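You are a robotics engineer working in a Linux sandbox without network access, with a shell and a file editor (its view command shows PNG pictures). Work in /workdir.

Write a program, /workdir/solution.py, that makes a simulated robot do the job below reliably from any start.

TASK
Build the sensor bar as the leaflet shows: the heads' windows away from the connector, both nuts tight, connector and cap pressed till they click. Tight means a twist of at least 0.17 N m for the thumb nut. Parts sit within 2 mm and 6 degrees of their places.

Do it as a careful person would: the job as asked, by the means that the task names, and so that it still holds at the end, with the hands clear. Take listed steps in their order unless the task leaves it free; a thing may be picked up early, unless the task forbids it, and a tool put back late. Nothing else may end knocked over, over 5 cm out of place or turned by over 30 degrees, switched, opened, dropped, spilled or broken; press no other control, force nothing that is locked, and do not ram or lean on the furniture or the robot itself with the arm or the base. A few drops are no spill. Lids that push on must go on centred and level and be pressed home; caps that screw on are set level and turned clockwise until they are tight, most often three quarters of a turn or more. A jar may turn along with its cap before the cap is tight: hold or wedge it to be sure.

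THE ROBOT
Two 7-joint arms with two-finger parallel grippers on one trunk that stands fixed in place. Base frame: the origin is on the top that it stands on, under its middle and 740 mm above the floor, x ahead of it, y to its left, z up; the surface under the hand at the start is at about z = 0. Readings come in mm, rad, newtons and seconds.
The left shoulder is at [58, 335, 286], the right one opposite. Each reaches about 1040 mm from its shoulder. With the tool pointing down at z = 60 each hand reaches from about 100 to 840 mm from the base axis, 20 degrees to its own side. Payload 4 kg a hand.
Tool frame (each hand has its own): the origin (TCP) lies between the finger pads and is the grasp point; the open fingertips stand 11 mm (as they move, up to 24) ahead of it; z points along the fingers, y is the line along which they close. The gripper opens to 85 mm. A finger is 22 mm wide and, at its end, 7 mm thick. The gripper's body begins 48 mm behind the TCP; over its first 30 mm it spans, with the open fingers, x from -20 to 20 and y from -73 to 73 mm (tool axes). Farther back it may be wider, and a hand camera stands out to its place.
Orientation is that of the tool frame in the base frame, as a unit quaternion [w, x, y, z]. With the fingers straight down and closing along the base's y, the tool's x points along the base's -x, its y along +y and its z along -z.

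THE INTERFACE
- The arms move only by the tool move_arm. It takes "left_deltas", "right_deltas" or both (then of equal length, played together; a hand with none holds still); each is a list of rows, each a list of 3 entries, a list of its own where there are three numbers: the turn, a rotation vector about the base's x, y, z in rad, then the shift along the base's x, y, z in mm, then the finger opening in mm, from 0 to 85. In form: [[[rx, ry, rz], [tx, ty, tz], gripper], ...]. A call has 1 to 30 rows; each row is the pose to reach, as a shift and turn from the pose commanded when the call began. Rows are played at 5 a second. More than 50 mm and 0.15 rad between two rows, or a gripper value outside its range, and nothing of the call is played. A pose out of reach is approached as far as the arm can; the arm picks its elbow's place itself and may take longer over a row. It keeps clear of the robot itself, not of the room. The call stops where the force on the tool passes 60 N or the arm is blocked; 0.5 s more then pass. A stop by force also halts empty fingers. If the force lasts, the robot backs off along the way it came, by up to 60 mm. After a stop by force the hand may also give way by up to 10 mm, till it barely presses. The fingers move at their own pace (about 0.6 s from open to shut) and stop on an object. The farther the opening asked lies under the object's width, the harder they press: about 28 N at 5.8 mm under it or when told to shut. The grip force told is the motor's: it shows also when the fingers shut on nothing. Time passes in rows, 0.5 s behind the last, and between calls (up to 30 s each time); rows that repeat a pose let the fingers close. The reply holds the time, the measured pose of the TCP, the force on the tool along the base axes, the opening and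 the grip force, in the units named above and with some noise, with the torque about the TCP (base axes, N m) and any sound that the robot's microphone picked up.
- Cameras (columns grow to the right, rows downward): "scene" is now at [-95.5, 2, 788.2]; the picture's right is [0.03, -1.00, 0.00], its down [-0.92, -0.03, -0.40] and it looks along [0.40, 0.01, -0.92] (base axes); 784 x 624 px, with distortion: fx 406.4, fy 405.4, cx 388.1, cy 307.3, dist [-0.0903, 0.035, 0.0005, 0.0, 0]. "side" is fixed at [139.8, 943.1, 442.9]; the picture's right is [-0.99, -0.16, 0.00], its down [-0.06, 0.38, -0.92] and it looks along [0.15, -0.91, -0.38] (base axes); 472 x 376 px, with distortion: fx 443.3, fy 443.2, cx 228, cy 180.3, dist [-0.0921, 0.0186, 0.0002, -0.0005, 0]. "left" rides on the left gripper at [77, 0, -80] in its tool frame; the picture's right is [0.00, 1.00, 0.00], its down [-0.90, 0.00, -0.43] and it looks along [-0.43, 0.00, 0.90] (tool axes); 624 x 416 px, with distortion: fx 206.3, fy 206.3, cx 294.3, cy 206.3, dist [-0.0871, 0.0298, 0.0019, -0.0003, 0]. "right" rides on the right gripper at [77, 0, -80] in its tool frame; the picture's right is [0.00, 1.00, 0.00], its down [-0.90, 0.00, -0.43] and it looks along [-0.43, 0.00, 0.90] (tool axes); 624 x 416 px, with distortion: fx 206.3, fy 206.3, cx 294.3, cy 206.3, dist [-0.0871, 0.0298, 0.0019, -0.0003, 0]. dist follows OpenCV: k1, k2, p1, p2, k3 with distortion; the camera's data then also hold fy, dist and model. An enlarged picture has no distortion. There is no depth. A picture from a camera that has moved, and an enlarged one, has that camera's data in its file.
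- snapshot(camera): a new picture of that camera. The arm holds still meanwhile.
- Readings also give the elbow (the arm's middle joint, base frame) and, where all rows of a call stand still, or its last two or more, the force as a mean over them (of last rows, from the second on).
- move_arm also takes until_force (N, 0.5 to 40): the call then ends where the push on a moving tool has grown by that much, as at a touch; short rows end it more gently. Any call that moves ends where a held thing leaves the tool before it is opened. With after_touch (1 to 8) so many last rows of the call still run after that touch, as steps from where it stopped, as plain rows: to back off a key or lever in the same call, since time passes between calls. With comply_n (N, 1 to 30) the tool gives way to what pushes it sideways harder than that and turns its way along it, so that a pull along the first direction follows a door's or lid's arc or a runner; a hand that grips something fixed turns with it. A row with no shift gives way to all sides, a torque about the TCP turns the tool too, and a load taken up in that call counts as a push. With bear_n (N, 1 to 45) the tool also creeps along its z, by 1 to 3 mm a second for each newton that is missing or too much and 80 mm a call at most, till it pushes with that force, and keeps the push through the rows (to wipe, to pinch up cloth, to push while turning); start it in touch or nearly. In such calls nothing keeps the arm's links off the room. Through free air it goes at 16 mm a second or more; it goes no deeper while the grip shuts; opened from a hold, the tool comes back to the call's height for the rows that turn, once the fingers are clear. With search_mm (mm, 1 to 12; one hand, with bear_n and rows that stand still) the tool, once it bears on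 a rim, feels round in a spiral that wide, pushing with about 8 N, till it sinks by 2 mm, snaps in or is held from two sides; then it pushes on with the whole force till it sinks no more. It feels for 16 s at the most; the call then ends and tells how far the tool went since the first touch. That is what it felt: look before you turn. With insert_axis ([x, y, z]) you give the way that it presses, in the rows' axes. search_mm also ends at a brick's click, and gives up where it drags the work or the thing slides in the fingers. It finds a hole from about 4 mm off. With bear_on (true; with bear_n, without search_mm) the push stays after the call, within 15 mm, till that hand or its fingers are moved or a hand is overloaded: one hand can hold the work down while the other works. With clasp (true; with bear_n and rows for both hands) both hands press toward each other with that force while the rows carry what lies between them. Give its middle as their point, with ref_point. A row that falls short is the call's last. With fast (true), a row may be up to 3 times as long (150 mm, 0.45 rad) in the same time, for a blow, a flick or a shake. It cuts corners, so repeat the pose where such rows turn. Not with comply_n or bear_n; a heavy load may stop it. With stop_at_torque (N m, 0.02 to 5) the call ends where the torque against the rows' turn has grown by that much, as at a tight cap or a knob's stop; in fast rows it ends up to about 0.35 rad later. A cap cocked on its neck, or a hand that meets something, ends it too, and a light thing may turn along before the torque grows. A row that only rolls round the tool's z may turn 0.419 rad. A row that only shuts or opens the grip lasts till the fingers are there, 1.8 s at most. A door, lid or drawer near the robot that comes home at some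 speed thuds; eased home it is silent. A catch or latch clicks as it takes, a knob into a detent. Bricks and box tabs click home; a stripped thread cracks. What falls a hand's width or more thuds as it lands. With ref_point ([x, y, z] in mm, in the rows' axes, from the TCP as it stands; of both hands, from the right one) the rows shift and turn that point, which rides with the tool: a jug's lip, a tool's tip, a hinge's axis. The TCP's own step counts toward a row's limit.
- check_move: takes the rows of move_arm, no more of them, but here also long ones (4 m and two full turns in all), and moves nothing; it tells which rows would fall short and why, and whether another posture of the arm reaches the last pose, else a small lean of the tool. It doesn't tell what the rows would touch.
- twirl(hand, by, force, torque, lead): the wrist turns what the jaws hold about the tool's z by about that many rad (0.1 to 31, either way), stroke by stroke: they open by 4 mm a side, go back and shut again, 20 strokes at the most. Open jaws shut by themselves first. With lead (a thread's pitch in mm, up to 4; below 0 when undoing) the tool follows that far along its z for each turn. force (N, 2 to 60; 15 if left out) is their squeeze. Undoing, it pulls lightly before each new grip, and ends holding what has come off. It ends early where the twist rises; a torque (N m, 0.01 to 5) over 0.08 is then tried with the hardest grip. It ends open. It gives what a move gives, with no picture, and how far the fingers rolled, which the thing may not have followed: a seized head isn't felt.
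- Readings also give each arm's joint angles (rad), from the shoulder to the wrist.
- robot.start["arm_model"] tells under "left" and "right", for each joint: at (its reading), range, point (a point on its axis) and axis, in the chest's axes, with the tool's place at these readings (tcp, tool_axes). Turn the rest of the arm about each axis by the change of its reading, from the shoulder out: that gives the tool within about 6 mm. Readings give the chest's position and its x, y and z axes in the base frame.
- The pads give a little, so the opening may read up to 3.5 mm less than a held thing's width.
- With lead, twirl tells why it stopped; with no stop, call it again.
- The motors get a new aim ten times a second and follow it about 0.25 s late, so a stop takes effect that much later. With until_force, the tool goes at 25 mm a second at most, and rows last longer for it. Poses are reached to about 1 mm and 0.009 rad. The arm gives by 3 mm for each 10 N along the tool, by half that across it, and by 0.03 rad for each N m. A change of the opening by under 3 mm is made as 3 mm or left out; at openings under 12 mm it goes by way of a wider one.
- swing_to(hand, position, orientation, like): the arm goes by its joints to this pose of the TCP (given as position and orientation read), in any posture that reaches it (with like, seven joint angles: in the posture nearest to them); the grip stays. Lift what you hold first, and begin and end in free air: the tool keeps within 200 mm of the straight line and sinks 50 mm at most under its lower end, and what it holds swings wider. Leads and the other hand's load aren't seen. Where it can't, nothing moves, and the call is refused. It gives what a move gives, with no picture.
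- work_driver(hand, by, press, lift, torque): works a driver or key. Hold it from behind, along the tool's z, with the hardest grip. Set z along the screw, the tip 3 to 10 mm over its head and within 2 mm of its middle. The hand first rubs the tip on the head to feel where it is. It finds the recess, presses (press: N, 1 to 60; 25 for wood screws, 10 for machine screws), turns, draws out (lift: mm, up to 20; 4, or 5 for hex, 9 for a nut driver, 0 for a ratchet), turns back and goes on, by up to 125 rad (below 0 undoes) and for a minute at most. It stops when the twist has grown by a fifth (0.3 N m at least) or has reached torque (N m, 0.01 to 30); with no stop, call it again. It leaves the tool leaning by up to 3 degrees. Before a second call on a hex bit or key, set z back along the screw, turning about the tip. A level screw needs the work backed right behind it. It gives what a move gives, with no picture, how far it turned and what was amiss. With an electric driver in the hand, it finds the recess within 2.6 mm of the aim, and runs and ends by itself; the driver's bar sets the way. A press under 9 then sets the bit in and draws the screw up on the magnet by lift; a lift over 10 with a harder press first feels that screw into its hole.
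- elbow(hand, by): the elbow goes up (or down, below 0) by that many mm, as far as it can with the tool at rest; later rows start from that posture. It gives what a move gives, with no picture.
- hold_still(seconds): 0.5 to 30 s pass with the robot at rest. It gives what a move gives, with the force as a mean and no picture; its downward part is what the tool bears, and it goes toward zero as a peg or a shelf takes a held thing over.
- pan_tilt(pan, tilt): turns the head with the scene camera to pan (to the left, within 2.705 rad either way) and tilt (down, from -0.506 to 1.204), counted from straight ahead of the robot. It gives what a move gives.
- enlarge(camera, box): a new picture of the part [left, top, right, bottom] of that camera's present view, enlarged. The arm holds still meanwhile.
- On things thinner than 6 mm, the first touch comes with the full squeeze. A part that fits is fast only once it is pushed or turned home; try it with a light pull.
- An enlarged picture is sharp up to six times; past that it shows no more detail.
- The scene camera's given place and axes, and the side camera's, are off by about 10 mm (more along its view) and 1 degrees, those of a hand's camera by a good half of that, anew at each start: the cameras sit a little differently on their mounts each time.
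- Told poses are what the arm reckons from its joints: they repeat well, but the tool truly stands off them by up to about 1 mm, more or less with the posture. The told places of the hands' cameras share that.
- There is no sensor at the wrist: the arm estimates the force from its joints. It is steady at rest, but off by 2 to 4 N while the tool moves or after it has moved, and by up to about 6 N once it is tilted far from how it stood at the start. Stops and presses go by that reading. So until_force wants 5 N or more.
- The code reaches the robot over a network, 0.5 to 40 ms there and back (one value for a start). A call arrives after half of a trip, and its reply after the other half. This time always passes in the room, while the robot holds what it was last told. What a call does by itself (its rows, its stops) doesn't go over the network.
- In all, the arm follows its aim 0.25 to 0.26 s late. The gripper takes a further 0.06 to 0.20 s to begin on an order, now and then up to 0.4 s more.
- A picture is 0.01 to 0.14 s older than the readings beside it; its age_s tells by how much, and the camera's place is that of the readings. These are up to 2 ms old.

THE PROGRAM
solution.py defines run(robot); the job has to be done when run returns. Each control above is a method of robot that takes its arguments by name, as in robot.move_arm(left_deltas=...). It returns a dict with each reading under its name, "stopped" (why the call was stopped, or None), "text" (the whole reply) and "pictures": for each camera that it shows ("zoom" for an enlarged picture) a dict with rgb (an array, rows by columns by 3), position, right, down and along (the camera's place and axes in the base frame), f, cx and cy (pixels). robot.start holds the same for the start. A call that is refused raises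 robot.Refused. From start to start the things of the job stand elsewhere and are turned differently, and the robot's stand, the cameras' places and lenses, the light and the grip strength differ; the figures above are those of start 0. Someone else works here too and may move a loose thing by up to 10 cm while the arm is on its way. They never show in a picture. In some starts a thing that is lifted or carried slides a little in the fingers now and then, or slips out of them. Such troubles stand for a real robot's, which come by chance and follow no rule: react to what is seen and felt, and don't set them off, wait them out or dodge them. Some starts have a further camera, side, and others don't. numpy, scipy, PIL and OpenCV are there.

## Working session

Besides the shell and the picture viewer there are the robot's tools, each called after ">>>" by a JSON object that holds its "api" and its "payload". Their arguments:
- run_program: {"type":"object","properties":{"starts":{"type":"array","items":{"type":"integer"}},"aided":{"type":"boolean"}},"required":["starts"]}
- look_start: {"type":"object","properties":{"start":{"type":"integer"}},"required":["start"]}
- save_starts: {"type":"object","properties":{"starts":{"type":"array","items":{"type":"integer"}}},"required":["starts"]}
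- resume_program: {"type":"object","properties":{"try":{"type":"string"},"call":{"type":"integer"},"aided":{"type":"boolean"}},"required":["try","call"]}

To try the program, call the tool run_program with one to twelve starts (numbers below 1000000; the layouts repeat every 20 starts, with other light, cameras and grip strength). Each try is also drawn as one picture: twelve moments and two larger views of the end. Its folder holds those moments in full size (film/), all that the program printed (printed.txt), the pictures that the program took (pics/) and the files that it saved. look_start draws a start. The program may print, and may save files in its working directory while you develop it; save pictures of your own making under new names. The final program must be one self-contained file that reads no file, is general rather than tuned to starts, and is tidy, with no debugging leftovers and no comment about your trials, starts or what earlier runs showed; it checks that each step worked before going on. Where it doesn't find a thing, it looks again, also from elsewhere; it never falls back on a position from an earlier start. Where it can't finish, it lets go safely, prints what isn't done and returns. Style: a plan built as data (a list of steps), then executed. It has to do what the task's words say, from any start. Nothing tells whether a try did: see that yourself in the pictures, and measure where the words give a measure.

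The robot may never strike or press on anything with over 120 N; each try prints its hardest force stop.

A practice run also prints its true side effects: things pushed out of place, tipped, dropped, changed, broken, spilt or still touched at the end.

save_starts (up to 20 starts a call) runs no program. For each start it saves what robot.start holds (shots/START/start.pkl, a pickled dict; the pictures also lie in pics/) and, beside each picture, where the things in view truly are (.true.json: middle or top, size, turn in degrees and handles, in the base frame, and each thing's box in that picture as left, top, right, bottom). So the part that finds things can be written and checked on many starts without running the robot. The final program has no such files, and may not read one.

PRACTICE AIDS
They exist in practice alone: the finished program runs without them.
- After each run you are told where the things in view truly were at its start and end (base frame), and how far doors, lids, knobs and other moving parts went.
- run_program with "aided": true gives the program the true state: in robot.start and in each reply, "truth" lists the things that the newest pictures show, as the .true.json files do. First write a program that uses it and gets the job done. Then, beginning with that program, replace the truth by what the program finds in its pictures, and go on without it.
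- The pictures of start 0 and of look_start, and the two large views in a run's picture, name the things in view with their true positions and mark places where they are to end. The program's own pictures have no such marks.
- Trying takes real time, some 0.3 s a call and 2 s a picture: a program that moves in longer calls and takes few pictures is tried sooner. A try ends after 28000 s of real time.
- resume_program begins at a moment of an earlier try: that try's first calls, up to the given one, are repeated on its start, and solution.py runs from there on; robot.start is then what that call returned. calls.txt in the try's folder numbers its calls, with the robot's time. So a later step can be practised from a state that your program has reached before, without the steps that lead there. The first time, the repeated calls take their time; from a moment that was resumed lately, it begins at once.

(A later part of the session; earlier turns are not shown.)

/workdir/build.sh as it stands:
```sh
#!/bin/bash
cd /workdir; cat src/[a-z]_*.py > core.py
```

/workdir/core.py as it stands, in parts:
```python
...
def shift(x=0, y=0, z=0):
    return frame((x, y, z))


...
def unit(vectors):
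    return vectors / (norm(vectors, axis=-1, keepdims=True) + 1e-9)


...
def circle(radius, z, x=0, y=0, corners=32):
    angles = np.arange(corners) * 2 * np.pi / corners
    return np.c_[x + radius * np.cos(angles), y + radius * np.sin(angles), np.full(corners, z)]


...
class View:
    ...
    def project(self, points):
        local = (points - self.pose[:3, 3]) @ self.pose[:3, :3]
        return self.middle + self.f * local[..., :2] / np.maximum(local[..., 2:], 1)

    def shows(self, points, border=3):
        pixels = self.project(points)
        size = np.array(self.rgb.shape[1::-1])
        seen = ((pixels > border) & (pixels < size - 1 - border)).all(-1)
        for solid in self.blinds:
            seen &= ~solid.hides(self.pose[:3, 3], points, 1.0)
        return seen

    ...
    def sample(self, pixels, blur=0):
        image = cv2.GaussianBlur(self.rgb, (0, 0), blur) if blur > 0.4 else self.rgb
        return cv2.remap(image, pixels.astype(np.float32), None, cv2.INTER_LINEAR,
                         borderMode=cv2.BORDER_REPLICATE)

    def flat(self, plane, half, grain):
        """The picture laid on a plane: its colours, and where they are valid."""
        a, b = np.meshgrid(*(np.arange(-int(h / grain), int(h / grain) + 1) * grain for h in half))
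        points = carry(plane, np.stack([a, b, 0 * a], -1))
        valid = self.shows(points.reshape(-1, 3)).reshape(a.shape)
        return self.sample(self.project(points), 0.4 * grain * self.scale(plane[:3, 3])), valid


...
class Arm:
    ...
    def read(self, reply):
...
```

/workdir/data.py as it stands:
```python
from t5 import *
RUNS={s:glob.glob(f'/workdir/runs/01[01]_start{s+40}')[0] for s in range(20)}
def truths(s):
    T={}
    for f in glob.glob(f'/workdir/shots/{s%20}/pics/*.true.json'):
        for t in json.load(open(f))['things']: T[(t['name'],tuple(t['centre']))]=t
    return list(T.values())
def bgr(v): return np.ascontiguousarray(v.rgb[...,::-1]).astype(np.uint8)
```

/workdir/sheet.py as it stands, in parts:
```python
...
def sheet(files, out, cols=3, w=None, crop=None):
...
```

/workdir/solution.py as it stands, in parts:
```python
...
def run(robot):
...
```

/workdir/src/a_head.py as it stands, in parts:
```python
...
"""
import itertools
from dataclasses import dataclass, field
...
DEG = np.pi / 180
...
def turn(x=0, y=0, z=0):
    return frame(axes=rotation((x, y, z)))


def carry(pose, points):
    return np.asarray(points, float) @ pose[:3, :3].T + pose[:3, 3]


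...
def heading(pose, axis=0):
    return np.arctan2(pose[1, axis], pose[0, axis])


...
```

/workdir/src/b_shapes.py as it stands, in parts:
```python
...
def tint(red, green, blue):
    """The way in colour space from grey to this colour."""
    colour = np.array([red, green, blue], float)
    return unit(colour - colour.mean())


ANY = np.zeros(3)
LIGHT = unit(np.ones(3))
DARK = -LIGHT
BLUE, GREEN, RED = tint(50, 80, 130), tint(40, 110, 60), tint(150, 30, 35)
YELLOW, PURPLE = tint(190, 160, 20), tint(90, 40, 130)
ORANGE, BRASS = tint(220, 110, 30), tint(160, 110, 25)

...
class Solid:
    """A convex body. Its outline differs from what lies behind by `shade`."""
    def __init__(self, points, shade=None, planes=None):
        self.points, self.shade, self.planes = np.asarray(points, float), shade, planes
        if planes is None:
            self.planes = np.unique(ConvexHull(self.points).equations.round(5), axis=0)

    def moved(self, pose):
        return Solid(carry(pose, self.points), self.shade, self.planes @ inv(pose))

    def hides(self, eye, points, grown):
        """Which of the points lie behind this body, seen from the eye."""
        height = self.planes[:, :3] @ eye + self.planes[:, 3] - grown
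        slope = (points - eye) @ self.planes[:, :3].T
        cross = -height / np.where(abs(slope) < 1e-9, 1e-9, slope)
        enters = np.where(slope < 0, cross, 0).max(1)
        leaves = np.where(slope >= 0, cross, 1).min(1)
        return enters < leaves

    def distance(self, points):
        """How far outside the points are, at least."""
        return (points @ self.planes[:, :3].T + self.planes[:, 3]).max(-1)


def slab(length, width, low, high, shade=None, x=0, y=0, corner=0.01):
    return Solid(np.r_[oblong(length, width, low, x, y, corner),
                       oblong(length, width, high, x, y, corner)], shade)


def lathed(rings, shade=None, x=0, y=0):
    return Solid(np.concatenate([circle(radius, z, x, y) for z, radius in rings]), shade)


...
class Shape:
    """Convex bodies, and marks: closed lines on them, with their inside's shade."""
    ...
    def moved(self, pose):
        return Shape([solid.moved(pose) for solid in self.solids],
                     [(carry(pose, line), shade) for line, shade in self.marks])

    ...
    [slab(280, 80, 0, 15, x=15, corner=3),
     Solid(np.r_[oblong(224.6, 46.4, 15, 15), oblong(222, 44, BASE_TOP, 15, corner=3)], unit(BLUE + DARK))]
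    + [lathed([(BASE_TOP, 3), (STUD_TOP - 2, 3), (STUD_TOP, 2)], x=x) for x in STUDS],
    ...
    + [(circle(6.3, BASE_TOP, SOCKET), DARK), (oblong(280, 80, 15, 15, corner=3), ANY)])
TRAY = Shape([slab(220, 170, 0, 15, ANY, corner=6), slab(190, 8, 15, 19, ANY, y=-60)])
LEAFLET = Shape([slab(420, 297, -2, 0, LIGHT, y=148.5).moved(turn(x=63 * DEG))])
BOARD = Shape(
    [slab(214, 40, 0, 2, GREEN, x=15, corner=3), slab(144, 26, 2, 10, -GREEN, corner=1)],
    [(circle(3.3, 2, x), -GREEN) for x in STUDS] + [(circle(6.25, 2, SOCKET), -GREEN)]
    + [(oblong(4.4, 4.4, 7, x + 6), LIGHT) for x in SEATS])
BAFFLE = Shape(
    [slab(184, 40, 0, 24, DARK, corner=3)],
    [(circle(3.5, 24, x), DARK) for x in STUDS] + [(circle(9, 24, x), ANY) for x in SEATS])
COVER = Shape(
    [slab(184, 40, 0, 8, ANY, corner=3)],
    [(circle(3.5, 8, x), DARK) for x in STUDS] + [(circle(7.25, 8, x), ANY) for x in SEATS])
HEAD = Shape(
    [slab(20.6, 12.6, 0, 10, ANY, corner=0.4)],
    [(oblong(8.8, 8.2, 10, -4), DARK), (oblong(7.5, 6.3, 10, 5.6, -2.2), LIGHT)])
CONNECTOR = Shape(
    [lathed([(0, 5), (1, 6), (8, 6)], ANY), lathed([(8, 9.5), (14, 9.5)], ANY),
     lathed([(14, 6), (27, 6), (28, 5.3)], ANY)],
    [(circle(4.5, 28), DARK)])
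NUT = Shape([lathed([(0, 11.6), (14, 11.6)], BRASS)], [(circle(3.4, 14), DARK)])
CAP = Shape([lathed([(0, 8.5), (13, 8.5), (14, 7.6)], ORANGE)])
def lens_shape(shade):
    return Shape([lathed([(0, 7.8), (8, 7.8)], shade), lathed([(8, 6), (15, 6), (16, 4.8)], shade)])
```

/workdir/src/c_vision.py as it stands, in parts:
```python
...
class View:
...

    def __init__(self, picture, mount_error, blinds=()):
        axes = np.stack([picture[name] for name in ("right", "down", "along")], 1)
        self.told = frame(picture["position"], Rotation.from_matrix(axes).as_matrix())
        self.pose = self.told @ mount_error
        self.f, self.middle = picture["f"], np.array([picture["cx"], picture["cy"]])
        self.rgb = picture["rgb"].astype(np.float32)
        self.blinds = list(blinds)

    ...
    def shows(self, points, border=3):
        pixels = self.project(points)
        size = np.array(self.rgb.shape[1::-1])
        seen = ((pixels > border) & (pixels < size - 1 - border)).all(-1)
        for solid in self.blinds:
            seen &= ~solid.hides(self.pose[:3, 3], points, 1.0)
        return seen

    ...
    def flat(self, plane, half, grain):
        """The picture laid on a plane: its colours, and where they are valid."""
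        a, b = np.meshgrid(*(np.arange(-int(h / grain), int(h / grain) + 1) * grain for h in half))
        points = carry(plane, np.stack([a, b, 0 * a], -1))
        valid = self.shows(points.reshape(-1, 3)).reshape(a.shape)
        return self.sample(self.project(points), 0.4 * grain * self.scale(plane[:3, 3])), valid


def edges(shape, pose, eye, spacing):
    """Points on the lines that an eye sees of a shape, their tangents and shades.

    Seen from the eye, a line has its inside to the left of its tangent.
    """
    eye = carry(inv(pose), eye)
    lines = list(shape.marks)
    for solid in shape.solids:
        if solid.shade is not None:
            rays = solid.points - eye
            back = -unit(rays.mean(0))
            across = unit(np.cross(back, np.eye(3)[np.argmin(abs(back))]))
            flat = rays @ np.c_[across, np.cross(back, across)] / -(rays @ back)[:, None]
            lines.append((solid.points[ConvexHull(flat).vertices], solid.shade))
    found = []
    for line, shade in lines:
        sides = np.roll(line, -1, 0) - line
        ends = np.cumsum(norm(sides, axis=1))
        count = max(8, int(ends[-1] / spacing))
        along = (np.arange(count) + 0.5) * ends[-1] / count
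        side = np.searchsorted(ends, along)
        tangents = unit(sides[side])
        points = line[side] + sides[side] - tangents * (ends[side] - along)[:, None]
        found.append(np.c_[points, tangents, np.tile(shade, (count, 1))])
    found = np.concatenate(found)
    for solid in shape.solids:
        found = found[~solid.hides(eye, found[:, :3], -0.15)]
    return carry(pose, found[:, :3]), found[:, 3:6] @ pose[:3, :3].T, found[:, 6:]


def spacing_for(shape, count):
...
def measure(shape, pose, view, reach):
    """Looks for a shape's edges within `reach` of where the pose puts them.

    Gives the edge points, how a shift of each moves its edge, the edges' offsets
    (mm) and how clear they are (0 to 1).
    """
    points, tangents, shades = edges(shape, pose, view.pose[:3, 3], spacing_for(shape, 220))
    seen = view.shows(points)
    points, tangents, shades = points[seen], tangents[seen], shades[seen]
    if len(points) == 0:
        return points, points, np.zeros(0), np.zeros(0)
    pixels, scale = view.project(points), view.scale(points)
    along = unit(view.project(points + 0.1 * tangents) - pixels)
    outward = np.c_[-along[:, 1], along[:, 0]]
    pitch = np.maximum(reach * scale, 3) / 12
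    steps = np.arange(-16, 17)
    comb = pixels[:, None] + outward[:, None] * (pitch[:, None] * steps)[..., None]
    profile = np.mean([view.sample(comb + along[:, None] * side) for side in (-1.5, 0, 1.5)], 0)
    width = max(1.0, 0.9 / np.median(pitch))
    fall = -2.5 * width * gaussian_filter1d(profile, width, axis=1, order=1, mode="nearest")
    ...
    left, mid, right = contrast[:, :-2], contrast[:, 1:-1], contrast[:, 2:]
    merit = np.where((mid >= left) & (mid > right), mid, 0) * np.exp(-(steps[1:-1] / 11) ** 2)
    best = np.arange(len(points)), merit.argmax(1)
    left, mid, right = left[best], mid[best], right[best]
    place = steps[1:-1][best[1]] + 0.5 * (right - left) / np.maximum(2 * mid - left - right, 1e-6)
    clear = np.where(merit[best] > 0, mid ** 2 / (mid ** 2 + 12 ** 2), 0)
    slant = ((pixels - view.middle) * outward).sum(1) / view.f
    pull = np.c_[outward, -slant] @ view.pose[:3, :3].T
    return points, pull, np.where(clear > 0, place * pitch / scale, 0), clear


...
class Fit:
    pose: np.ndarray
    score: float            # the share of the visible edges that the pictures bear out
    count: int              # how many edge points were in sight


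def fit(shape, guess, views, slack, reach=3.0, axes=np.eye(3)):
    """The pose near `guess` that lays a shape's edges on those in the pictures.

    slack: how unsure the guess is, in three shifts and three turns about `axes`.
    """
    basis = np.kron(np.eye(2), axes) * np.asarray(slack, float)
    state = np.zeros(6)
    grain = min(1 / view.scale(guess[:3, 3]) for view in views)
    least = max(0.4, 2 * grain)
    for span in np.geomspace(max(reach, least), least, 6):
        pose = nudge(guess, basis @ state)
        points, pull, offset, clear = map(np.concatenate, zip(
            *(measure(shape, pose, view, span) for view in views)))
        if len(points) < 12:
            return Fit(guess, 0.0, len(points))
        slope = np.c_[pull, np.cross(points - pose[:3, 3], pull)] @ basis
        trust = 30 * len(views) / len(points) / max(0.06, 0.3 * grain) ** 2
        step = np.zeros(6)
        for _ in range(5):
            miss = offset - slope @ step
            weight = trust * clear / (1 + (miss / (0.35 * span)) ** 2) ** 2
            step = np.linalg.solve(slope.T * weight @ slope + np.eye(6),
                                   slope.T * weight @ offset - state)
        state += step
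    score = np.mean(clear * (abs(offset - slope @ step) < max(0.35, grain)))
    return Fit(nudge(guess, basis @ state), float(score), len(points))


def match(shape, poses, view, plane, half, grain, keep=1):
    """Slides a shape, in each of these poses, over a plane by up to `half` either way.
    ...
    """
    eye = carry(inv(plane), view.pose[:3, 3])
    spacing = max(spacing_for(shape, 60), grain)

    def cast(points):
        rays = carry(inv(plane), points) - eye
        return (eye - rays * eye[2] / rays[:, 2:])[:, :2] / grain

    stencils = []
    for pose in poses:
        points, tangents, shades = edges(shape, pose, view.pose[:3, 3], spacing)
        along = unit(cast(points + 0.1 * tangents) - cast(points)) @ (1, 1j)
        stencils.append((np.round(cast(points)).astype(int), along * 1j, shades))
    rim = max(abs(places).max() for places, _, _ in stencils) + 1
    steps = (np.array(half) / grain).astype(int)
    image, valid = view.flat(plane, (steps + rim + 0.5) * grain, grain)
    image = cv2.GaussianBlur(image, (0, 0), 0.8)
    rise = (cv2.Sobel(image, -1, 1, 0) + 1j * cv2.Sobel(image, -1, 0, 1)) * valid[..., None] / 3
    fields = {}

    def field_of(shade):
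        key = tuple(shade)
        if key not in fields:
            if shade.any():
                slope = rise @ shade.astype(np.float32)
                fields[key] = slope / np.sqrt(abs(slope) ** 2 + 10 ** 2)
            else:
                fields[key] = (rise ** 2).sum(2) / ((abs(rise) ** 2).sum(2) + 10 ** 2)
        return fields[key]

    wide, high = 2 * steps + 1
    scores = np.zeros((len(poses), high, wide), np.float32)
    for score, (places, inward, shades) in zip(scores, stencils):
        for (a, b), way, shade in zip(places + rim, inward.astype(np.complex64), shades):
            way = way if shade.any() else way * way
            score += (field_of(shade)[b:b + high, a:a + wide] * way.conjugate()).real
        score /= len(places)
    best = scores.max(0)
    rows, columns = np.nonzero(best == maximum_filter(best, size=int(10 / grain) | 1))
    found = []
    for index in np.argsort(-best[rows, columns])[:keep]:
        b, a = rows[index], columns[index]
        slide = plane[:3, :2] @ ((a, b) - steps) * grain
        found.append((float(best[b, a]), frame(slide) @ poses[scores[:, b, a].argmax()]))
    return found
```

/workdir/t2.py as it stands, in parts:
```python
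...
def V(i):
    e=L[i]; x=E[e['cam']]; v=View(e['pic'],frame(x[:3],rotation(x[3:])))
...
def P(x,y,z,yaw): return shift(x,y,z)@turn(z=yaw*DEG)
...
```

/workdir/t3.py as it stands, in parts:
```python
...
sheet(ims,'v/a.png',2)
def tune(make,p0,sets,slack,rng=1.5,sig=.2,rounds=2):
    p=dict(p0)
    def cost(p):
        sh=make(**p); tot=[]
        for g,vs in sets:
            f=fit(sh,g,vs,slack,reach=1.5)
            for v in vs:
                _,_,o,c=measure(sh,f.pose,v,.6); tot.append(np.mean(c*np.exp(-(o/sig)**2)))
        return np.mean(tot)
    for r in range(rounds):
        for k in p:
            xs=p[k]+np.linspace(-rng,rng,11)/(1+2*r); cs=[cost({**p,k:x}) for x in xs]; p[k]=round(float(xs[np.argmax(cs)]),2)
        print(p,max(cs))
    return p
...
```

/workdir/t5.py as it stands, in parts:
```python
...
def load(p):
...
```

View /workdir/v/a.png

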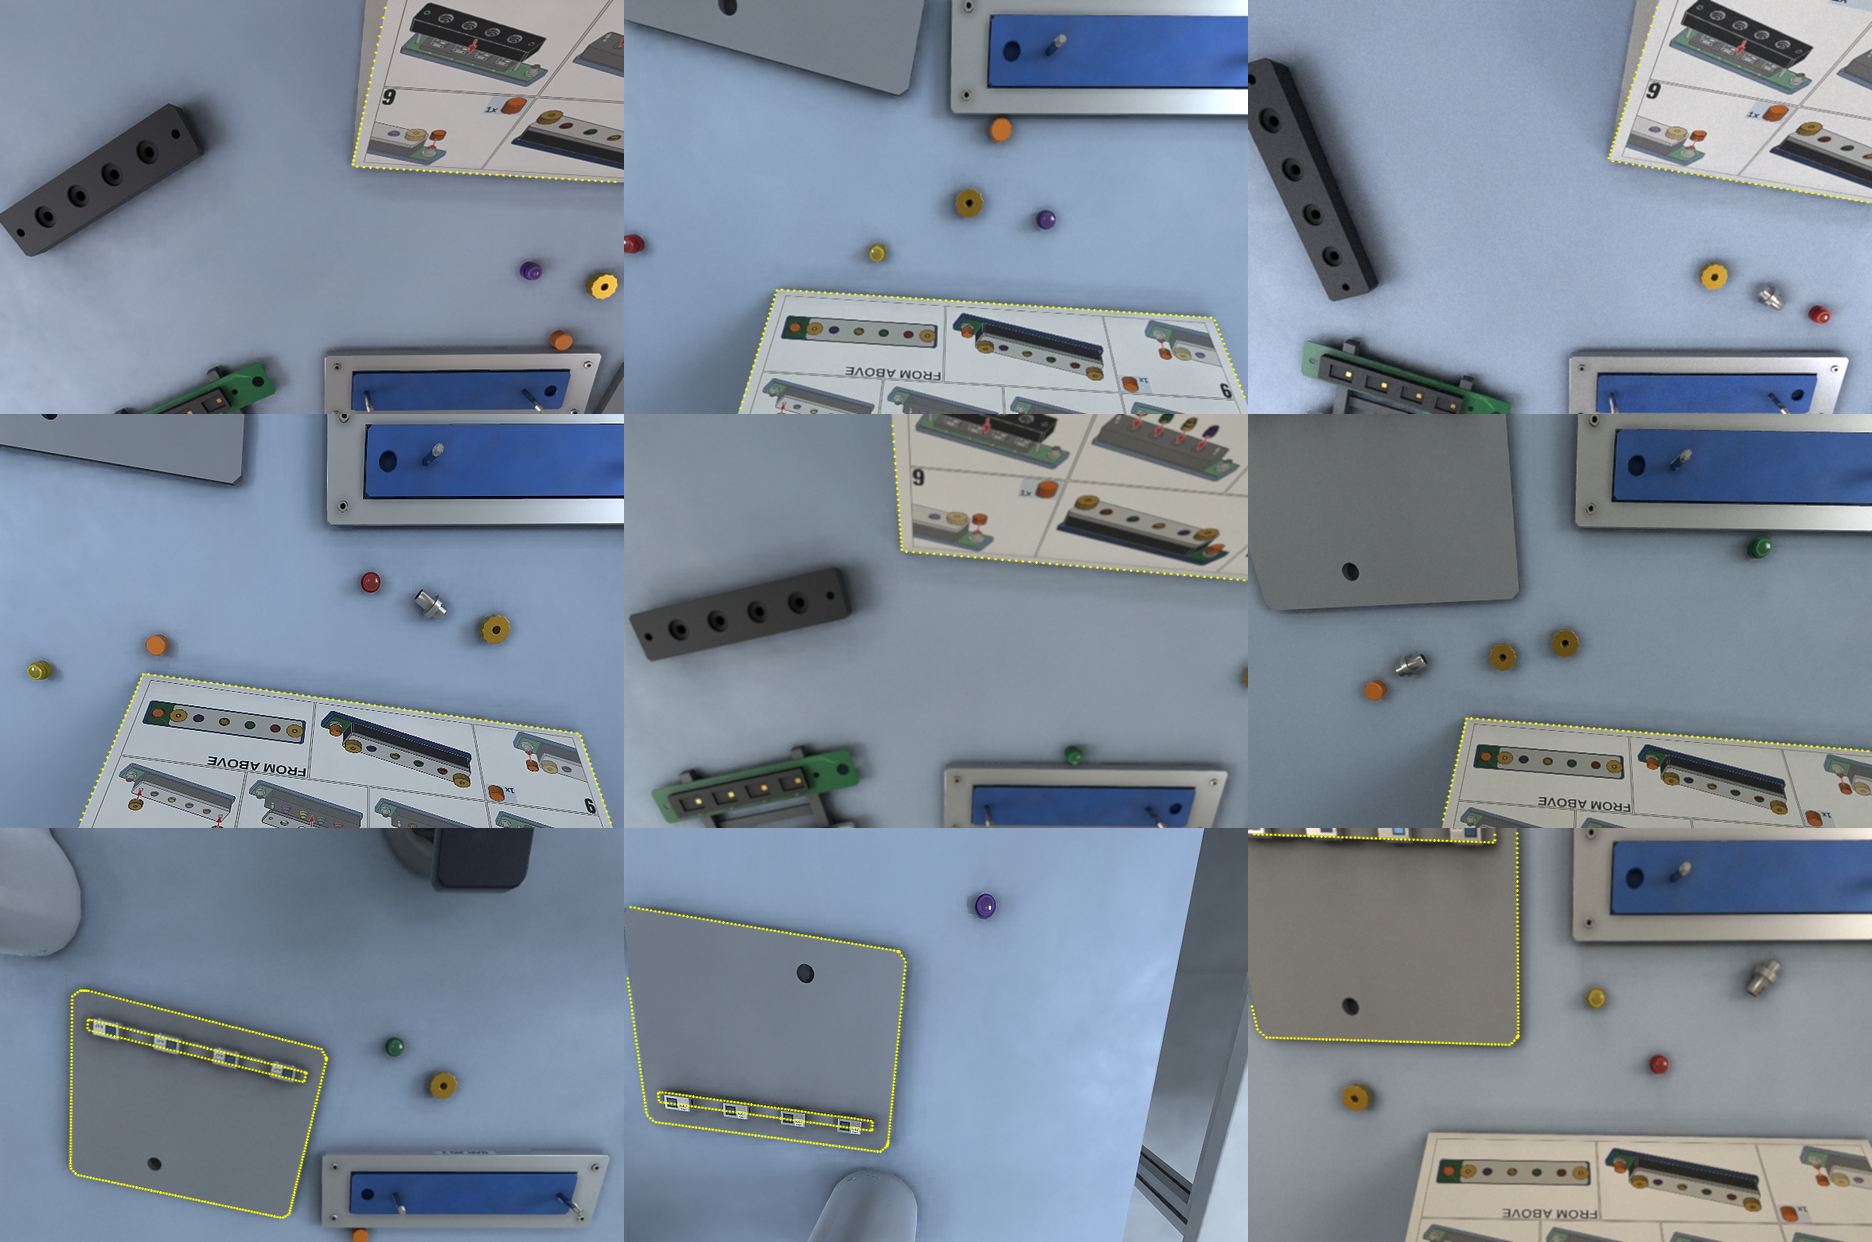

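```bash
cd /workdir && cat > t8.py <<'EOF'
from data import *
import collections
C=collections.defaultdict(list); ims=collections.defaultdict(list)
for s in range(20):
    d=load(RUNS[s]); bal={}
    for side in ('left','right'):
        m=np.array([np.median(v.rgb.reshape(-1,3),0) for v in d['cal'][side][2]]); bal[side]=np.median(m,0)
        if s<6: print(s,side,bal[side],m[:,1],[int(np.median(v.rgb[...,1])) for v in d['sweep'] if v.side==side])
    for t in truths(s):
        if t['size'][0]>30 or 'head' in t['name']: continue
        c=np.array(t['centre'],float)
        vs=sorted(d['sweep'],key=lambda v:norm(np.array(v.cell)-c[:2]))
        v=[v for v in vs if v.shows(c[None])[0]][0]
        rgb=v.rgb*np.array([135,150,175])/bal[v.side]
        pts=np.r_[circle(5,c[2]+6,*c[:2]),circle(4,c[2]+6,*c[:2])]
        v.rgb,o=rgb,v.rgb; col=np.median(v.sample(v.project(pts)[None])[0],0)
        C[t['name']].append(col); ims[t['name']].append(cv2.resize(np.clip(v.flat(shift(*c),(20,20),.5)[0],0,255)[...,::-1].astype(np.uint8),(80,80))); v.rgb=o
for k,c in C.items():
    c=np.array(c); h=cv2.cvtColor(c[None].astype(np.float32)/255,cv2.COLOR_RGB2HSV)[0]; h[h[:,0]>330,0]-=360
    print(k,np.median(c,0),'hue',np.percentile(h[:,0],[0,10,50,90,100]),'sat',np.percentile(h[:,1],[0,10,50,100]),'val',np.percentile(h[:,2],[0,50,100]))
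sheet([i for k in ims for i in ims[k]],'v/a.png',20)
EOF
python3 t8.py
```

```text
0 left [134.  143.5 161.5] [148. 142. 143. 144. 137. 150.] [142, 143, 180, 175]
0 right [120.  136.5 158. ] [147. 144. 129. 134. 134. 139.] [124, 158, 136, 142]
1 left [146.5 161.5 183. ] [162. 166. 146. 161. 169. 155.] [157, 167, 169, 185]
1 right [118.  137.5 161.5] [136. 151. 138. 137. 131. 143.] [125, 152, 151, 154]
2 left [118.  129.5 137.5] [130. 129. 135. 130. 120. 129.] [126, 144, 147, 171]
2 right [118.  129.  136.5] [128. 129. 133. 129. 121. 135.] [115, 134, 132, 124]
3 left [131.  134.  134.5] [130. 136. 132. 144. 138. 129.] [126, 143, 137, 175]
3 right [128.  132.5 134. ] [122. 147. 135. 130. 136. 127.] [124, 137, 138, 149]
4 left [183.  197.  209.5] [209. 184. 213. 191. 175. 203.] [205, 192, 223, 250]
4 right [149.5 160.  173. ] [160. 163. 164. 149. 138. 160.] [142, 141, 145, 140]
5 left [128.5 141.  151.5] [147. 156. 143. 136. 128. 139.] [144, 143, 148, 172]
5 right [127.  141.5 152.5] [145. 131. 139. 144. 139. 148.] [120, 127, 151, 133]
red lens [126.03  49.63  49.6 ] hue [-2.14 -1.44 -0.65  0.34  0.51] sat [0.58 0.59 0.6  0.65] val [0.42 0.49 0.56]
green lens [50.12 95.61 66.97] hue [140.14 140.77 142.89 144.73 146.52] sat [0.46 0.46 0.49 0.58] val [0.35 0.37 0.47]
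yellow lens [143.6  127.74  54.67] hue [48.37 48.82 49.84 51.36 52.86] sat [0.57 0.6  0.63 0.68] val [0.49 0.56 0.65]
purple lens [ 78.52  58.04 117.53] hue [259.01 259.27 260.79 262.27 262.96] sat [0.48 0.49 0.5  0.53] val [0.38 0.46 0.51]
thumb nut [136.85 106.68  40.61] hue [40.19 41.08 41.94 43.11 44.33] sat [0.66 0.68 0.71 0.74] val [0.41 0.54 0.72]
round connector [121.44 123.44 129.41] hue [  8.54 191.36 225.58 268.25 285.53] sat [0.   0.02 0.04 0.13] val [0.31 0.51 0.67]
connector cap [182.95 103.25  42.22] hue [25.69 25.8  26.93 27.55 28.8 ] sat [0.73 0.74 0.77 0.81] val [0.65 0.72 0.82]
```

View /workdir/v/a.png

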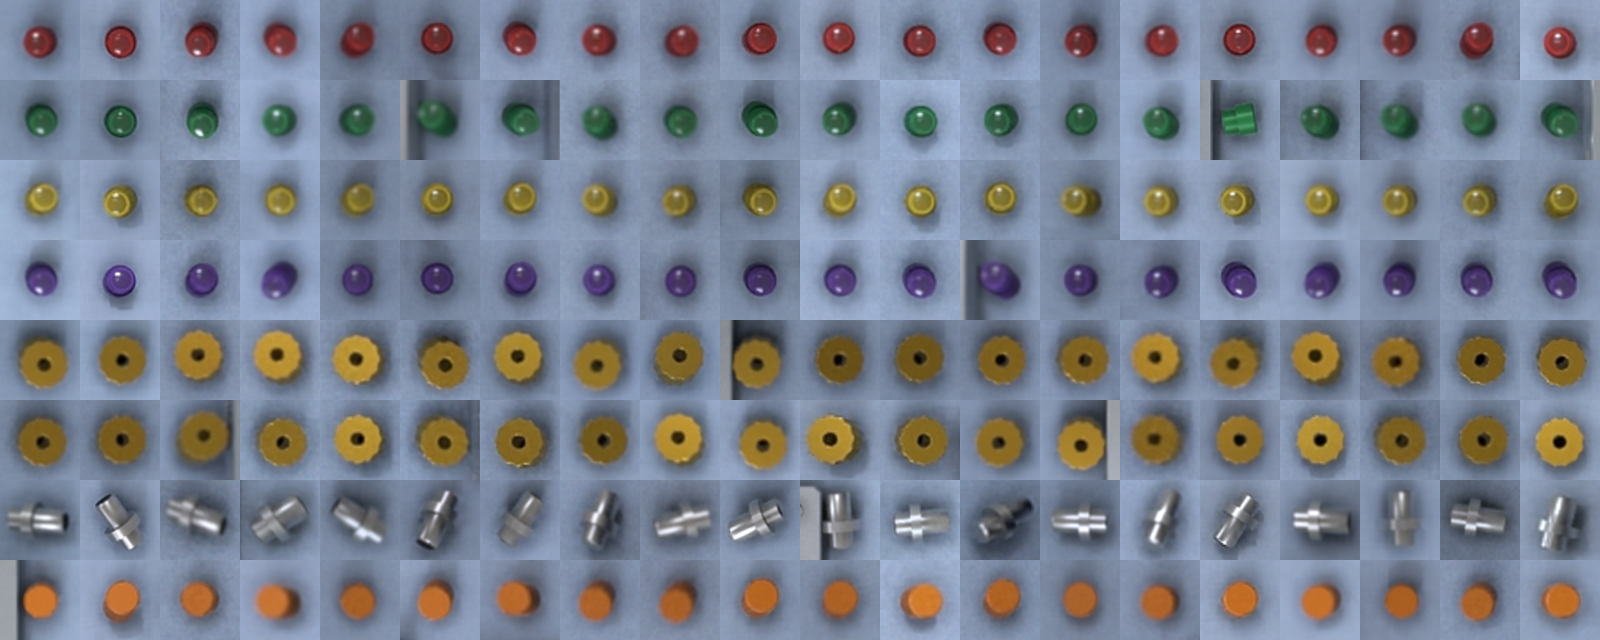

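```bash
cd /workdir && python3 - <<'EOF'
p='src/c_vision.py'; s=open(p).read()
a=s.index("    stencils = []\n"); b=s.index("    best = scores.max(0)")
s=s[:a]+'''    stencils = []
    for pose in poses:
        points, tangents, shades = edges(shape, pose, view.pose[:3, 3], spacing)
        along = (cast(points + 0.1 * tangents) - cast(points)) @ (1, 1j)
        inward = np.round(np.angle(along * 1j) / (15 * DEG)).astype(int) % 24
        stencils.append((np.round(cast(points)).astype(int), inward, shades))
    rim = max(abs(places).max() for places, _, _ in stencils) + 1
    steps = (np.array(half) / grain).astype(int)
    image, valid = view.flat(plane, (steps + rim + 0.5) * grain, grain)
    image = cv2.GaussianBlur(image, (0, 0), 0.8)
    rise = (cv2.Sobel(image, -1, 1, 0) + 1j * cv2.Sobel(image, -1, 0, 1)) * valid[..., None] / 3

    @functools.cache
    def slopes(shade):
        if any(shade):
            slope = rise @ np.float32(shade)
            return slope / np.sqrt(abs(slope) ** 2 + 10 ** 2)
        return (rise ** 2).sum(2) / ((abs(rise) ** 2).sum(2) + 10 ** 2)

    @functools.cache
    def response(shade, inward):
        angle = inward * 15 * DEG * (1 if any(shade) else 2)
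        return np.float32((slopes(shade) * np.exp(-1j * angle)).real)

    wide, high = 2 * steps + 1
    scores = np.zeros((len(poses), high, wide), np.float32)
    for score, (places, inward, shades) in zip(scores, stencils):
        for (a, b), way, shade in zip((places + rim).tolist(), inward.tolist(), shades.tolist()):
            score += response(tuple(shade), way)[b:b + high, a:a + wide]
        score /= len(places)
'''+s[b:]
s=s.replace('''    def __init__(self, picture, mount_error, blinds=()):''','''    def __init__(self, picture, mount_error, gains=1):''')
s=s.replace('''        self.rgb = picture["rgb"].astype(np.float32)
        self.blinds = list(blinds)''','''        self.rgb = np.float32(picture["rgb"] * gains)
        self.blinds = []''')
s=s.replace('''            seen &= ~solid.hides(self.pose[:3, 3], points, 1.0)''','''            seen[seen] = ~solid.hides(self.pose[:3, 3], points[seen], 1.0)''')
s=s.replace('''    count: int              # how many edge points were in sight
''','''    sight: float            # the share of the edges that was in sight
''')
s=s.replace('''    seen = view.shows(points)
    points, tangents, shades = points[seen], tangents[seen], shades[seen]
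    if len(points) == 0:
        return points, points, np.zeros(0), np.zeros(0)
''','''    seen = view.shows(points)
    points, tangents, shades = points[seen], tangents[seen], shades[seen]
    if len(points) == 0:
        return points, points, np.zeros(0), np.zeros(0), seen
''').replace("    return points, pull, np.where(clear > 0, place * pitch / scale, 0), clear","    return points, pull, np.where(clear > 0, place * pitch / scale, 0), clear, seen")
s=s.replace("points, pull, offset, clear = map(","points, pull, offset, clear, seen = map(").replace("return Fit(guess, 0.0, len(points))","return Fit(guess, 0.0, 0.0)").replace("float(score), len(points))","float(score), float(seen.mean()))")
s=s.replace('''    (mm) and how clear they are (0 to 1).''','''    (mm), how clear they are (0 to 1), and which of all points were in sight.''')
open(p,'w').write(s)
p='src/a_head.py'; s=open(p).read(); s=s.replace("import itertools","import functools\nimport itertools"); open(p,'w').write(s)
p='src/b_shapes.py'; s=open(p).read()
s=s.replace('''LEAFLET = Shape([slab(420, 297, -2, 0, LIGHT, y=148.5).moved(turn(x=63 * DEG))])''','''LEAFLET = Shape([slab(420, 297, -2, 0, LIGHT, y=148.5).moved(shift(z=6) @ turn(x=60 * DEG)),
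                 Solid([(x, y, z) for x in (-209, 209) for y, z in ((3, 0), (150, 258), (193, 0))])])''')
s=s.replace("slab(190, 8, 15, 19, ANY, y=-60)])","slab(190, 8, 15, 19, y=-60)],\n             [(circle(6.5, 15, 45, 50), DARK)])")
s=s.replace('''BLUE, GREEN, RED = tint(50, 80, 130), tint(40, 110, 60), tint(150, 30, 35)
YELLOW, PURPLE = tint(190, 160, 20), tint(90, 40, 130)
ORANGE, BRASS = tint(220, 110, 30), tint(160, 110, 25)''','''BLUE, GREEN, RED = tint(50, 80, 130), tint(50, 96, 55), tint(126, 50, 50)
YELLOW, PURPLE = tint(144, 128, 55), tint(88, 55, 112)
ORANGE, BRASS = tint(183, 103, 42), tint(137, 107, 41)
MAT = np.array([135, 150, 175])     # the bench's colour, by which pictures are balanced''')
open(p,'w').write(s)
p='t3.py'; s=open(p).read(); s=s.replace("_,_,o,c=measure","_,_,o,c,_=measure"); a=s.index('ims=[]'); b=s.index('def tune'); s=s[:a]+s[b:]; open(p,'w').write(s)
EOF
cat > src/c_z_kinds.py <<'EOF'


# ---------------------------------------------------------------- kinds of things

@dataclass
class Kind:
    """What a thing looks like, and how it may lie."""
    shape: Shape
    rests: list             # poses on a level surface, each with the turn that repeats it
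    levels: tuple = (0, 15)     # the heights that it may lie at, the usual one first
    hue: float = None

    def __post_init__(self):
        self.size = np.ptp(self.shape.points, axis=0).max()
        self.middle = (self.shape.points.min(0) + self.shape.points.max(0)) / 2

    def lying(self, rest):
        """A resting pose with the middle over the origin and the lowest point on it."""
        x, y, _ = carry(rest, self.middle)
        return shift(-x, -y, -carry(rest, self.shape.points)[:, 2].min()) @ rest

    def poses(self, grain):
        step = min(15, 3 * grain / self.size / DEG)
        return [turn(z=yaw * DEG) @ self.lying(rest) for rest, period in self.rests
                for yaw in np.arange(0, max(period, 1), step)]


UPRIGHT, UPSIDE_DOWN, ON_SIDE = np.eye(4), turn(x=np.pi), turn(x=np.pi / 2)
ROUND = [(UPRIGHT, 0), (ON_SIDE, 360), (UPSIDE_DOWN, 0)]
KINDS = {
    "tray": Kind(TRAY, [(UPRIGHT, 360)], (0,)),
    "board": Kind(BOARD, [(UPRIGHT, 360)], (12, 0)),
    "cover": Kind(COVER, [(UPRIGHT, 180)], (12, 0)),
    "baffle": Kind(BAFFLE, [(UPRIGHT, 180)]),
    "head": Kind(HEAD, [(UPRIGHT, 360)], (19, 0)),
    "connector": Kind(CONNECTOR, ROUND),
    "red lens": Kind(lens_shape(RED), ROUND, hue=0),
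    "green lens": Kind(lens_shape(GREEN), ROUND, hue=143),
    "yellow lens": Kind(lens_shape(YELLOW), ROUND, hue=53),
    "purple lens": Kind(lens_shape(PURPLE), ROUND, hue=261),
    "nut": Kind(NUT, ROUND, hue=39),
    "cap": Kind(CAP, ROUND, hue=25),
}
LYING = (3, 3, 0.5, 0.003, 0.003, 0.1)


def coloured(kind, pose, view):
    """Whether the picture has the thing's own colour inside its outline."""
    points = edges(kind.shape, pose, view.pose[:3, 3], 2)[0]
    points = 0.7 * points + 0.3 * carry(pose, kind.middle)
    points = points[view.shows(points)]
    if kind.hue is None or len(points) == 0:
        return kind.hue is None
    colour = np.median(view.sample(view.project(points)[None]), axis=1, keepdims=True)
    hue, saturation, _ = cv2.cvtColor(colour / 255, cv2.COLOR_RGB2HSV)[0, 0]
    return saturation > 0.3 and abs((hue - kind.hue + 180) % 360 - 180) < 8


def spot(kind, view, place, half, level, keep=3):
    """Fits of a kind of thing that lies at this level, within `half` of a place."""
    grain = 3.0 if kind.size > 100 else 1.5
    floor = shift(place[0], place[1], level)
    poses = [floor @ pose for pose in kind.poses(grain)]
    plane = floor @ shift(z=kind.shape.points[:, 2].max() / 2)
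    fits = []
    for score, pose in match(kind.shape, poses, view, plane, half, grain, 2 * keep):
        if score > 0.15 and coloured(kind, pose, view):
            fits.append(fit(kind.shape, pose, [view], LYING, 1.5 * grain)); fits[-1].m = score
    return fits
EOF
mv src/c_z_kinds.py src/g_kinds.py; ./build.sh
cat >> data.py <<'EOF'
def balanced(s):
    d=load(RUNS[s])
    for side in ('left','right'):
        g=MAT/np.median([np.median(v.rgb.reshape(-1,3),0) for v in d['cal'][side][2]],0)
        for v in d['sweep']:
            if v.side==side: v.rgb=np.float32(v.rgb*g)
    vs=[v for v in d['sweep'] if v.cell[0]>300]
    l=d['leaflet']; f=fit(LEAFLET,shift(*l[:2,3])@turn(z=heading(l)),vs,(20,20,1,.005,.005,.1),reach=40); d['leaflet']=f.pose; d['lscore']=f.score
    for v in d['sweep']: v.blinds+=LEAFLET.moved(f.pose).solids
    return d
NAMES={'board':'circuit board','cover':'cover plate','baffle':'light baffle','head':'sensor head','connector':'round connector','nut':'thumb nut','cap':'connector cap'}
def true_of(s,k):
    T=truths(s)
    if k=='tray':
        hs=[t for t in T if t['name']=='sensor head']; c=np.mean([t['centre'] for t in hs],0); return [carry(shift(*c)@turn(z=hs[0]['yaw']*DEG),(0,60,-14))]
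    return [np.array(t['centre'],float) for t in T if t['name']==NAMES.get(k,k)]
EOF
cat > t9.py <<'EOF'
from data import *
cv2.setNumThreads(1)
out={}
for s in map(int,sys.argv[2:]):
    d=balanced(s); tt={}
    for k,kind in KINDS.items():
        t=time.time(); T=true_of(s,k)
        for i,v in enumerate(d['sweep']):
            for f in spot(kind,v,v.cell,(190,280),kind.levels[0]):
                c=carry(f.pose,kind.middle); e=[norm((c-x)[:2]) for x in T]
                out.setdefault(k,[]).append((s,i,int(np.argmin(e)),min(e),f.m,f.score,f.sight,f.pose))
        tt[k]=round(time.time()-t,1)
    print(s,round(d['lscore'],2),tt if s<2 else '',flush=True)
pickle.dump(out,open(sys.argv[1],'wb'))
EOF
export OMP_NUM_THREADS=1 OPENBLAS_NUM_THREADS=1; time (python3 t9.py /tmp/o1.pkl 0 2 4 6 8 10 12 14 16 18 & python3 t9.py /tmp/o2.pkl 1 3 5 7 9 11 13 15 17 19; wait)
```

```text
1 0.92 {'tray': 6.7, 'board': 8.8, 'cover': 6.2, 'baffle': 5.6, 'head': 9.1, 'connector': 11.5, 'red lens': 5.4, 'green lens': 6.3, 'yellow lens': 5.1, 'purple lens': 4.5, 'nut': 5.5, 'cap': 4.4}
0 0.92 {'tray': 7.4, 'board': 8.9, 'cover': 6.3, 'baffle': 6.0, 'head': 8.9, 'connector': 11.0, 'red lens': 5.1, 'green lens': 6.0, 'yellow lens': 4.9, 'purple lens': 4.8, 'nut': 5.8, 'cap': 4.6}
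2 0.84 
3 0.98 
4 0.9 
5 0.98 
6 0.53 
7 0.44 
9 0.93 
8 0.97 
10 0.97 
11 0.98 
12 0.92 
13 0.84 
14 0.92 
15 0.94 
16 0.97 
17 0.98 
Still running in the background as job /tmp/bash_jobs.1000/26523eb2b30d (pid 2407).
```

```bash
cd /workdir && while [ ! -f /tmp/bash_jobs.1000/26523eb2b30d/rc ]; do sleep 3; done; cat > t10.py <<'EOF'
from data import *
O={}
for f in ('/tmp/o1.pkl','/tmp/o2.pkl'):
    for k,v in pickle.load(open(f,'rb')).items(): O.setdefault(k,[]).extend(v)
for k,L in O.items():
    for nm,sc in (('match',lambda r:r[4]),('fit*sight',lambda r:r[5]*r[6]),('both',lambda r:(r[4]+r[5]*r[6])/2)):
        tb=[];fb=[];mg=[]
        for s in range(20):
            n={'head':4,'nut':2}.get(k,1)
            t=min(max([sc(r) for r in L if r[0]==s and r[2]==j and r[3]<5]+[0]) for j in range(n)); f=max([sc(r) for r in L if r[0]==s and r[3]>12]+[0])
            tb.append(t);fb.append(f);mg.append(t-f)
        print('%-12s %-9s'%(k,nm),'true',np.percentile(tb,[0,10,50]),'false',np.percentile(fb,[50,90,100]),'margin',np.percentile(mg,[0,10,50]),'worst',np.argsort(mg)[:3])
EOF
python3 t10.py
```

```text
tray         match     true [0.5  0.52 0.55] false [0.48 0.59 0.65] margin [0.02 0.04 0.1 ] worst [ 3 10  5]
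tray         fit*sight true [0.36 0.42 0.46] false [0.38 0.41 0.44] margin [-0.05  0.05  0.11] worst [ 7  4 12]
tray         both      true [0.43 0.46 0.49] false [0.4  0.47 0.49] margin [0.04 0.04 0.1 ] worst [ 7 12  4]
board        match     true [0.7  0.71 0.74] false [0.59 0.64 0.65] margin [0.1  0.12 0.16] worst [16  0 13]
board        fit*sight true [0.49 0.51 0.58] false [0.46 0.53 0.54] margin [0.04 0.05 0.13] worst [12  3 17]
board        both      true [0.61 0.61 0.66] false [0.52 0.58 0.59] margin [0.07 0.09 0.14] worst [17 16  0]
cover        match     true [0.8  0.81 0.88] false [0.85 0.88 0.9 ] margin [-0.06 -0.03  0.02] worst [ 9  4 14]
cover        fit*sight true [0.75 0.83 0.92] false [0.64 0.68 0.75] margin [0.09 0.12 0.29] worst [ 5 14  2]
cover        both      true [0.79 0.83 0.9 ] false [0.69 0.76 0.81] margin [0.05 0.13 0.19] worst [14  5 18]
baffle       match     true [0.68 0.87 0.9 ] false [0.65 0.69 0.72] margin [0.09 0.18 0.25] worst [18  5  3]
baffle       fit*sight true [0.3  0.66 0.85] false [0.52 0.56 0.59] margin [-0.15  0.2   0.31] worst [18 17 16]
baffle       both      true [0.49 0.77 0.86] false [0.56 0.61 0.62] margin [-0.03  0.22  0.29] worst [18  4 11]
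head         match     true [0.67 0.69 0.73] false [0.6  0.63 0.65] margin [0.06 0.08 0.12] worst [18  7 12]
head         fit*sight true [0.51 0.58 0.68] false [0.45 0.49 0.51] margin [0.02 0.11 0.22] worst [ 6 18 11]
head         both      true [0.61 0.65 0.7 ] false [0.51 0.54 0.55] margin [0.11 0.12 0.19] worst [18  6  5]
connector    match     true [0. 0. 0.] false [0.93 0.94 0.94] margin [-0.94 -0.94 -0.93] worst [5 4 1]
connector    fit*sight true [0. 0. 0.] false [0.59 0.62 0.66] margin [-0.66 -0.62 -0.59] worst [ 9  7 12]
connector    both      true [0. 0. 0.] false [0.71 0.72 0.74] margin [-0.74 -0.72 -0.71] worst [18 19  0]
red lens     match     true [0.95 0.96 0.97] false [0. 0. 0.] margin [0.95 0.96 0.97] worst [18  4  2]
red lens     fit*sight true [0.67 0.75 0.89] false [0. 0. 0.] margin [0.67 0.75 0.89] worst [3 6 7]
red lens     both      true [0.82 0.84 0.93] false [0. 0. 0.] margin [0.82 0.84 0.93] worst [ 3 16  6]
green lens   match     true [0.87 0.88 0.89] false [0.7  0.78 0.8 ] margin [0.1  0.11 0.19] worst [ 6 19  4]
green lens   fit*sight true [0.39 0.42 0.47] false [0.36 0.42 0.43] margin [-0.03  0.01  0.11] worst [ 3 17 13]
green lens   both      true [0.63 0.63 0.67] false [0.52 0.54 0.57] margin [0.11 0.11 0.15] worst [ 7 17  2]
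yellow lens  match     true [0.97 0.97 0.98] false [0.   0.68 0.72] margin [0.26 0.3  0.97] worst [10 17  9]
yellow lens  fit*sight true [0.7  0.79 0.93] false [0.   0.33 0.45] margin [0.37 0.54 0.8 ] worst [16 18  4]
yellow lens  both      true [0.81 0.88 0.95] false [0.   0.51 0.55] margin [0.39 0.43 0.89] worst [16 18  3]
purple lens  match     true [0.77 0.82 0.84] false [0. 0. 0.] margin [0.77 0.82 0.84] worst [17 14 16]
purple lens  fit*sight true [0.22 0.23 0.28] false [0. 0. 0.] margin [0.22 0.23 0.28] worst [17  9 18]
purple lens  both      true [0.49 0.52 0.56] false [0. 0. 0.] margin [0.49 0.52 0.56] worst [17 14 19]
nut          match     true [0.98 0.98 0.98] false [0.   0.91 0.92] margin [0.06 0.07 0.98] worst [18  4 16]
nut          fit*sight true [0.58 0.59 0.62] false [0.   0.37 0.4 ] margin [0.22 0.26 0.59] worst [16 15  4]
nut          both      true [0.78 0.78 0.8 ] false [0.   0.64 0.65] margin [0.15 0.16 0.79] worst [16 18 15]
cap          match     true [0.97 0.97 0.98] false [0.   0.07 0.71] margin [0.27 0.9  0.98] worst [17  0  8]
cap          fit*sight true [0.68 0.7  0.81] false [0.   0.02 0.26] margin [0.68 0.69 0.78] worst [14  0  8]
cap          both      true [0.83 0.84 0.89] false [0.   0.05 0.49] margin [0.46 0.79 0.87] worst [ 0 17  8]
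```

```bash
cd /workdir && export OMP_NUM_THREADS=1 OPENBLAS_NUM_THREADS=1; cat > t11.py <<'EOF'
from data import *
import cProfile,pstats
cv2.setNumThreads(1)
d=balanced(0)
def go():
    for k,kind in KINDS.items():
        for v in d['sweep'][:2]: spot(kind,v,v.cell,(190,280),kind.levels[0])
cProfile.run('go()','/tmp/p'); pstats.Stats('/tmp/p').sort_stats('cumtime').print_stats(22)
EOF
python3 t11.py | cut -c1-150 | tail -28; nproc; python3 -c "import numpy,scipy,cv2,sys;print(numpy.__version__,scipy.__version__,cv2.__version__,sys.version)"
```

```text
   Ordered by: cumulative time
   List reduced from 235 to 22 due to restriction <22>

   ncalls  tottime  percall  cumtime  percall filename:lineno(function)
        1    0.000    0.000   14.299   14.299 {built-in method builtins.exec}
        1    0.000    0.000   14.298   14.298 <string>:1(<module>)
        1    0.001    0.001   14.298   14.298 /workdir/t11.py:5(go)
       24    0.013    0.001   14.298    0.596 /workdir/core.py:847(spot)
       24    2.916    0.122    9.711    0.405 /workdir/core.py:340(match)
       85    0.156    0.002    4.026    0.047 /workdir/core.py:312(fit)
      678    0.349    0.001    3.965    0.006 /workdir/core.py:214(shows)
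     8162    1.959    0.000    3.918    0.000 /workdir/core.py:117(hides)
     1994    1.086    0.001    3.765    0.002 /workdir/core.py:239(edges)
     1020    0.004    0.000    3.590    0.004 /workdir/core.py:324(<genexpr>)
      510    0.588    0.001    3.586    0.007 /workdir/core.py:273(measure)
       24    0.005    0.000    3.584    0.149 /workdir/core.py:231(flat)
    63006    2.342    0.000    2.342    0.000 {method 'reduce' of 'numpy.ufunc' objects}
    10084    0.013    0.000    0.931    0.000 {method 'max' of 'numpy.ndarray' objects}
     9502    0.011    0.000    0.886    0.000 {method 'min' of 'numpy.ndarray' objects}
      960    0.363    0.000    0.456    0.000 /workdir/core.py:371(response)
      144    0.006    0.000    0.401    0.003 /workdir/core.py:835(coloured)


1
2.3.5 1.16.1 4.12.0 3.13.15 (main, Aug  5 2026, 12:25:43) [GCC 15.3.0]
```

```bash
cd /workdir && python3 - <<'EOF'
p='src/b_shapes.py'; s=open(p).read()
a=s.index("        height = self.planes[:, :3] @ eye"); b=s.index("    def distance(")
s=s[:a]+'''        height = self.planes[:, :3] @ eye + self.planes[:, 3] - grown
        slope = self.planes[:, :3] @ (points - eye).T + 1e-12
        cross = -height[:, None] / slope
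        enters = np.where(slope < 0, cross, 0).max(0)
        leaves = np.where(slope > 0, cross, 1).min(0)
        return enters < leaves

'''+s[b:]
s=s.replace("return (points @ self.planes[:, :3].T + self.planes[:, 3]).max(-1)","return (self.planes[:, :3] @ points.T + self.planes[:, 3:]).max(0)")
s=s.replace('''    """The way in colour space from grey to this colour."""
    colour = np.array([red, green, blue], float)
    return unit(colour - colour.mean())''','''    """The way in colour space from grey to this colour; it counts twice as much as light."""
    colour = np.array([red, green, blue], float)
    return 2 * unit(colour - colour.mean())''')
s=s.replace("unit(BLUE + DARK)","unit(BLUE / 2 + DARK)")
s=s.replace("lathed([(0, 7.8), (8, 7.8)], shade), lathed([(8, 6), (15, 6), (16, 4.8)], shade)","lathed([(0, 8), (8, 8)], shade), lathed([(8, 6.5), (15, 6.5), (16, 5.3)], shade)")
open(p,'w').write(s)
p='src/c_vision.py'; s=open(p).read()
s=s.replace('''        valid = self.shows(points.reshape(-1, 3)).reshape(a.shape)
''','''        coarse = points[1::3, 1::3]
        valid = np.uint8(self.shows(coarse.reshape(-1, 3), 5)).reshape(coarse.shape[:2])
        valid = cv2.resize(valid, a.shape[::-1], interpolation=cv2.INTER_NEAREST)
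''')
s=s.replace('''    found = np.concatenate(found)
    for solid in shape.solids:
        found = found[~solid.hides(eye, found[:, :3], -0.15)]
''','''    found = np.concatenate(found)
    for solid in shape.solids:
        alike = solid.shade is not None and solid.shade.any() and (found[:, 6:] == solid.shade).all(1)
        ends = found[:, :3] + (found[:, :3] - eye) * np.reshape(alike, (-1, 1))
        found = found[~solid.hides(eye, ends, -0.15)]
''')
open(p,'w').write(s)
EOF
./build.sh; export OMP_NUM_THREADS=1 OPENBLAS_NUM_THREADS=1; cat > t12.py <<'EOF'
from data import *
from t3 import tune,P,V
D={s:balanced(s) for s in (0,1,5,10,15)}
def near(d,c): return min(d['sweep'],key=lambda v:norm(np.array(v.cell)-c[:2]))
S=[]
for s,d in D.items():
    hs=[t for t in truths(s) if t['name']=='sensor head']; c=true_of(s,'tray')[0]; g=P(c[0],c[1],0,hs[0]['yaw'])
    for v in d['sweep']:
        if v.shows(carry(g,[(50,45,15)]))[0]: S.append((g,[v]))
ims=[]
for g,(v,) in S[:4]:
    f=fit(TRAY,g,[v],LYING); im=np.clip(v.flat(f.pose@shift(z=15),(120,95),.4)[0],0,255).astype(np.uint8); ims.append(im[::-1,:,::-1].copy())
    gr=im.mean(2)[260:440,330:500]; y,x=np.nonzero(gr<gr.min()+.5*(np.median(gr)-gr.min())); print((x.mean()+330)*.4-120,(y.mean()+260)*.4-94.8,np.sqrt(len(x)/np.pi)*.4)
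def lens(r,R,h,c): return Shape([lathed([(0,R),(h,R)],PURPLE),lathed([(h,r),(16-c,r),(16,r-c)],PURPLE)])
tune(lens,dict(r=6.5,R=8,h=8,c=1),[(P(438,-2,0,0),[V(i)]) for i in (18,21)],(3,3,.5,.01,.01,.01),rng=.8)
sheet(ims,'v/a.png',2)
EOF
python3 t12.py
```

```text
29.886060606060624 58.07175757575759 6.482044814428574
32.734090909090895 57.99045454545454 6.694627097507205
28.210828729281786 57.26806629834256 6.789055274440833
31.710480349344977 58.10436681222707 6.830190108561867
{'r': 6.5, 'R': 8.16, 'h': 8.48, 'c': 0.84} 0.7271740937030196
{'r': 6.66, 'R': 8.16, 'h': 8.64, 'c': 0.84} 0.738614802814777
```

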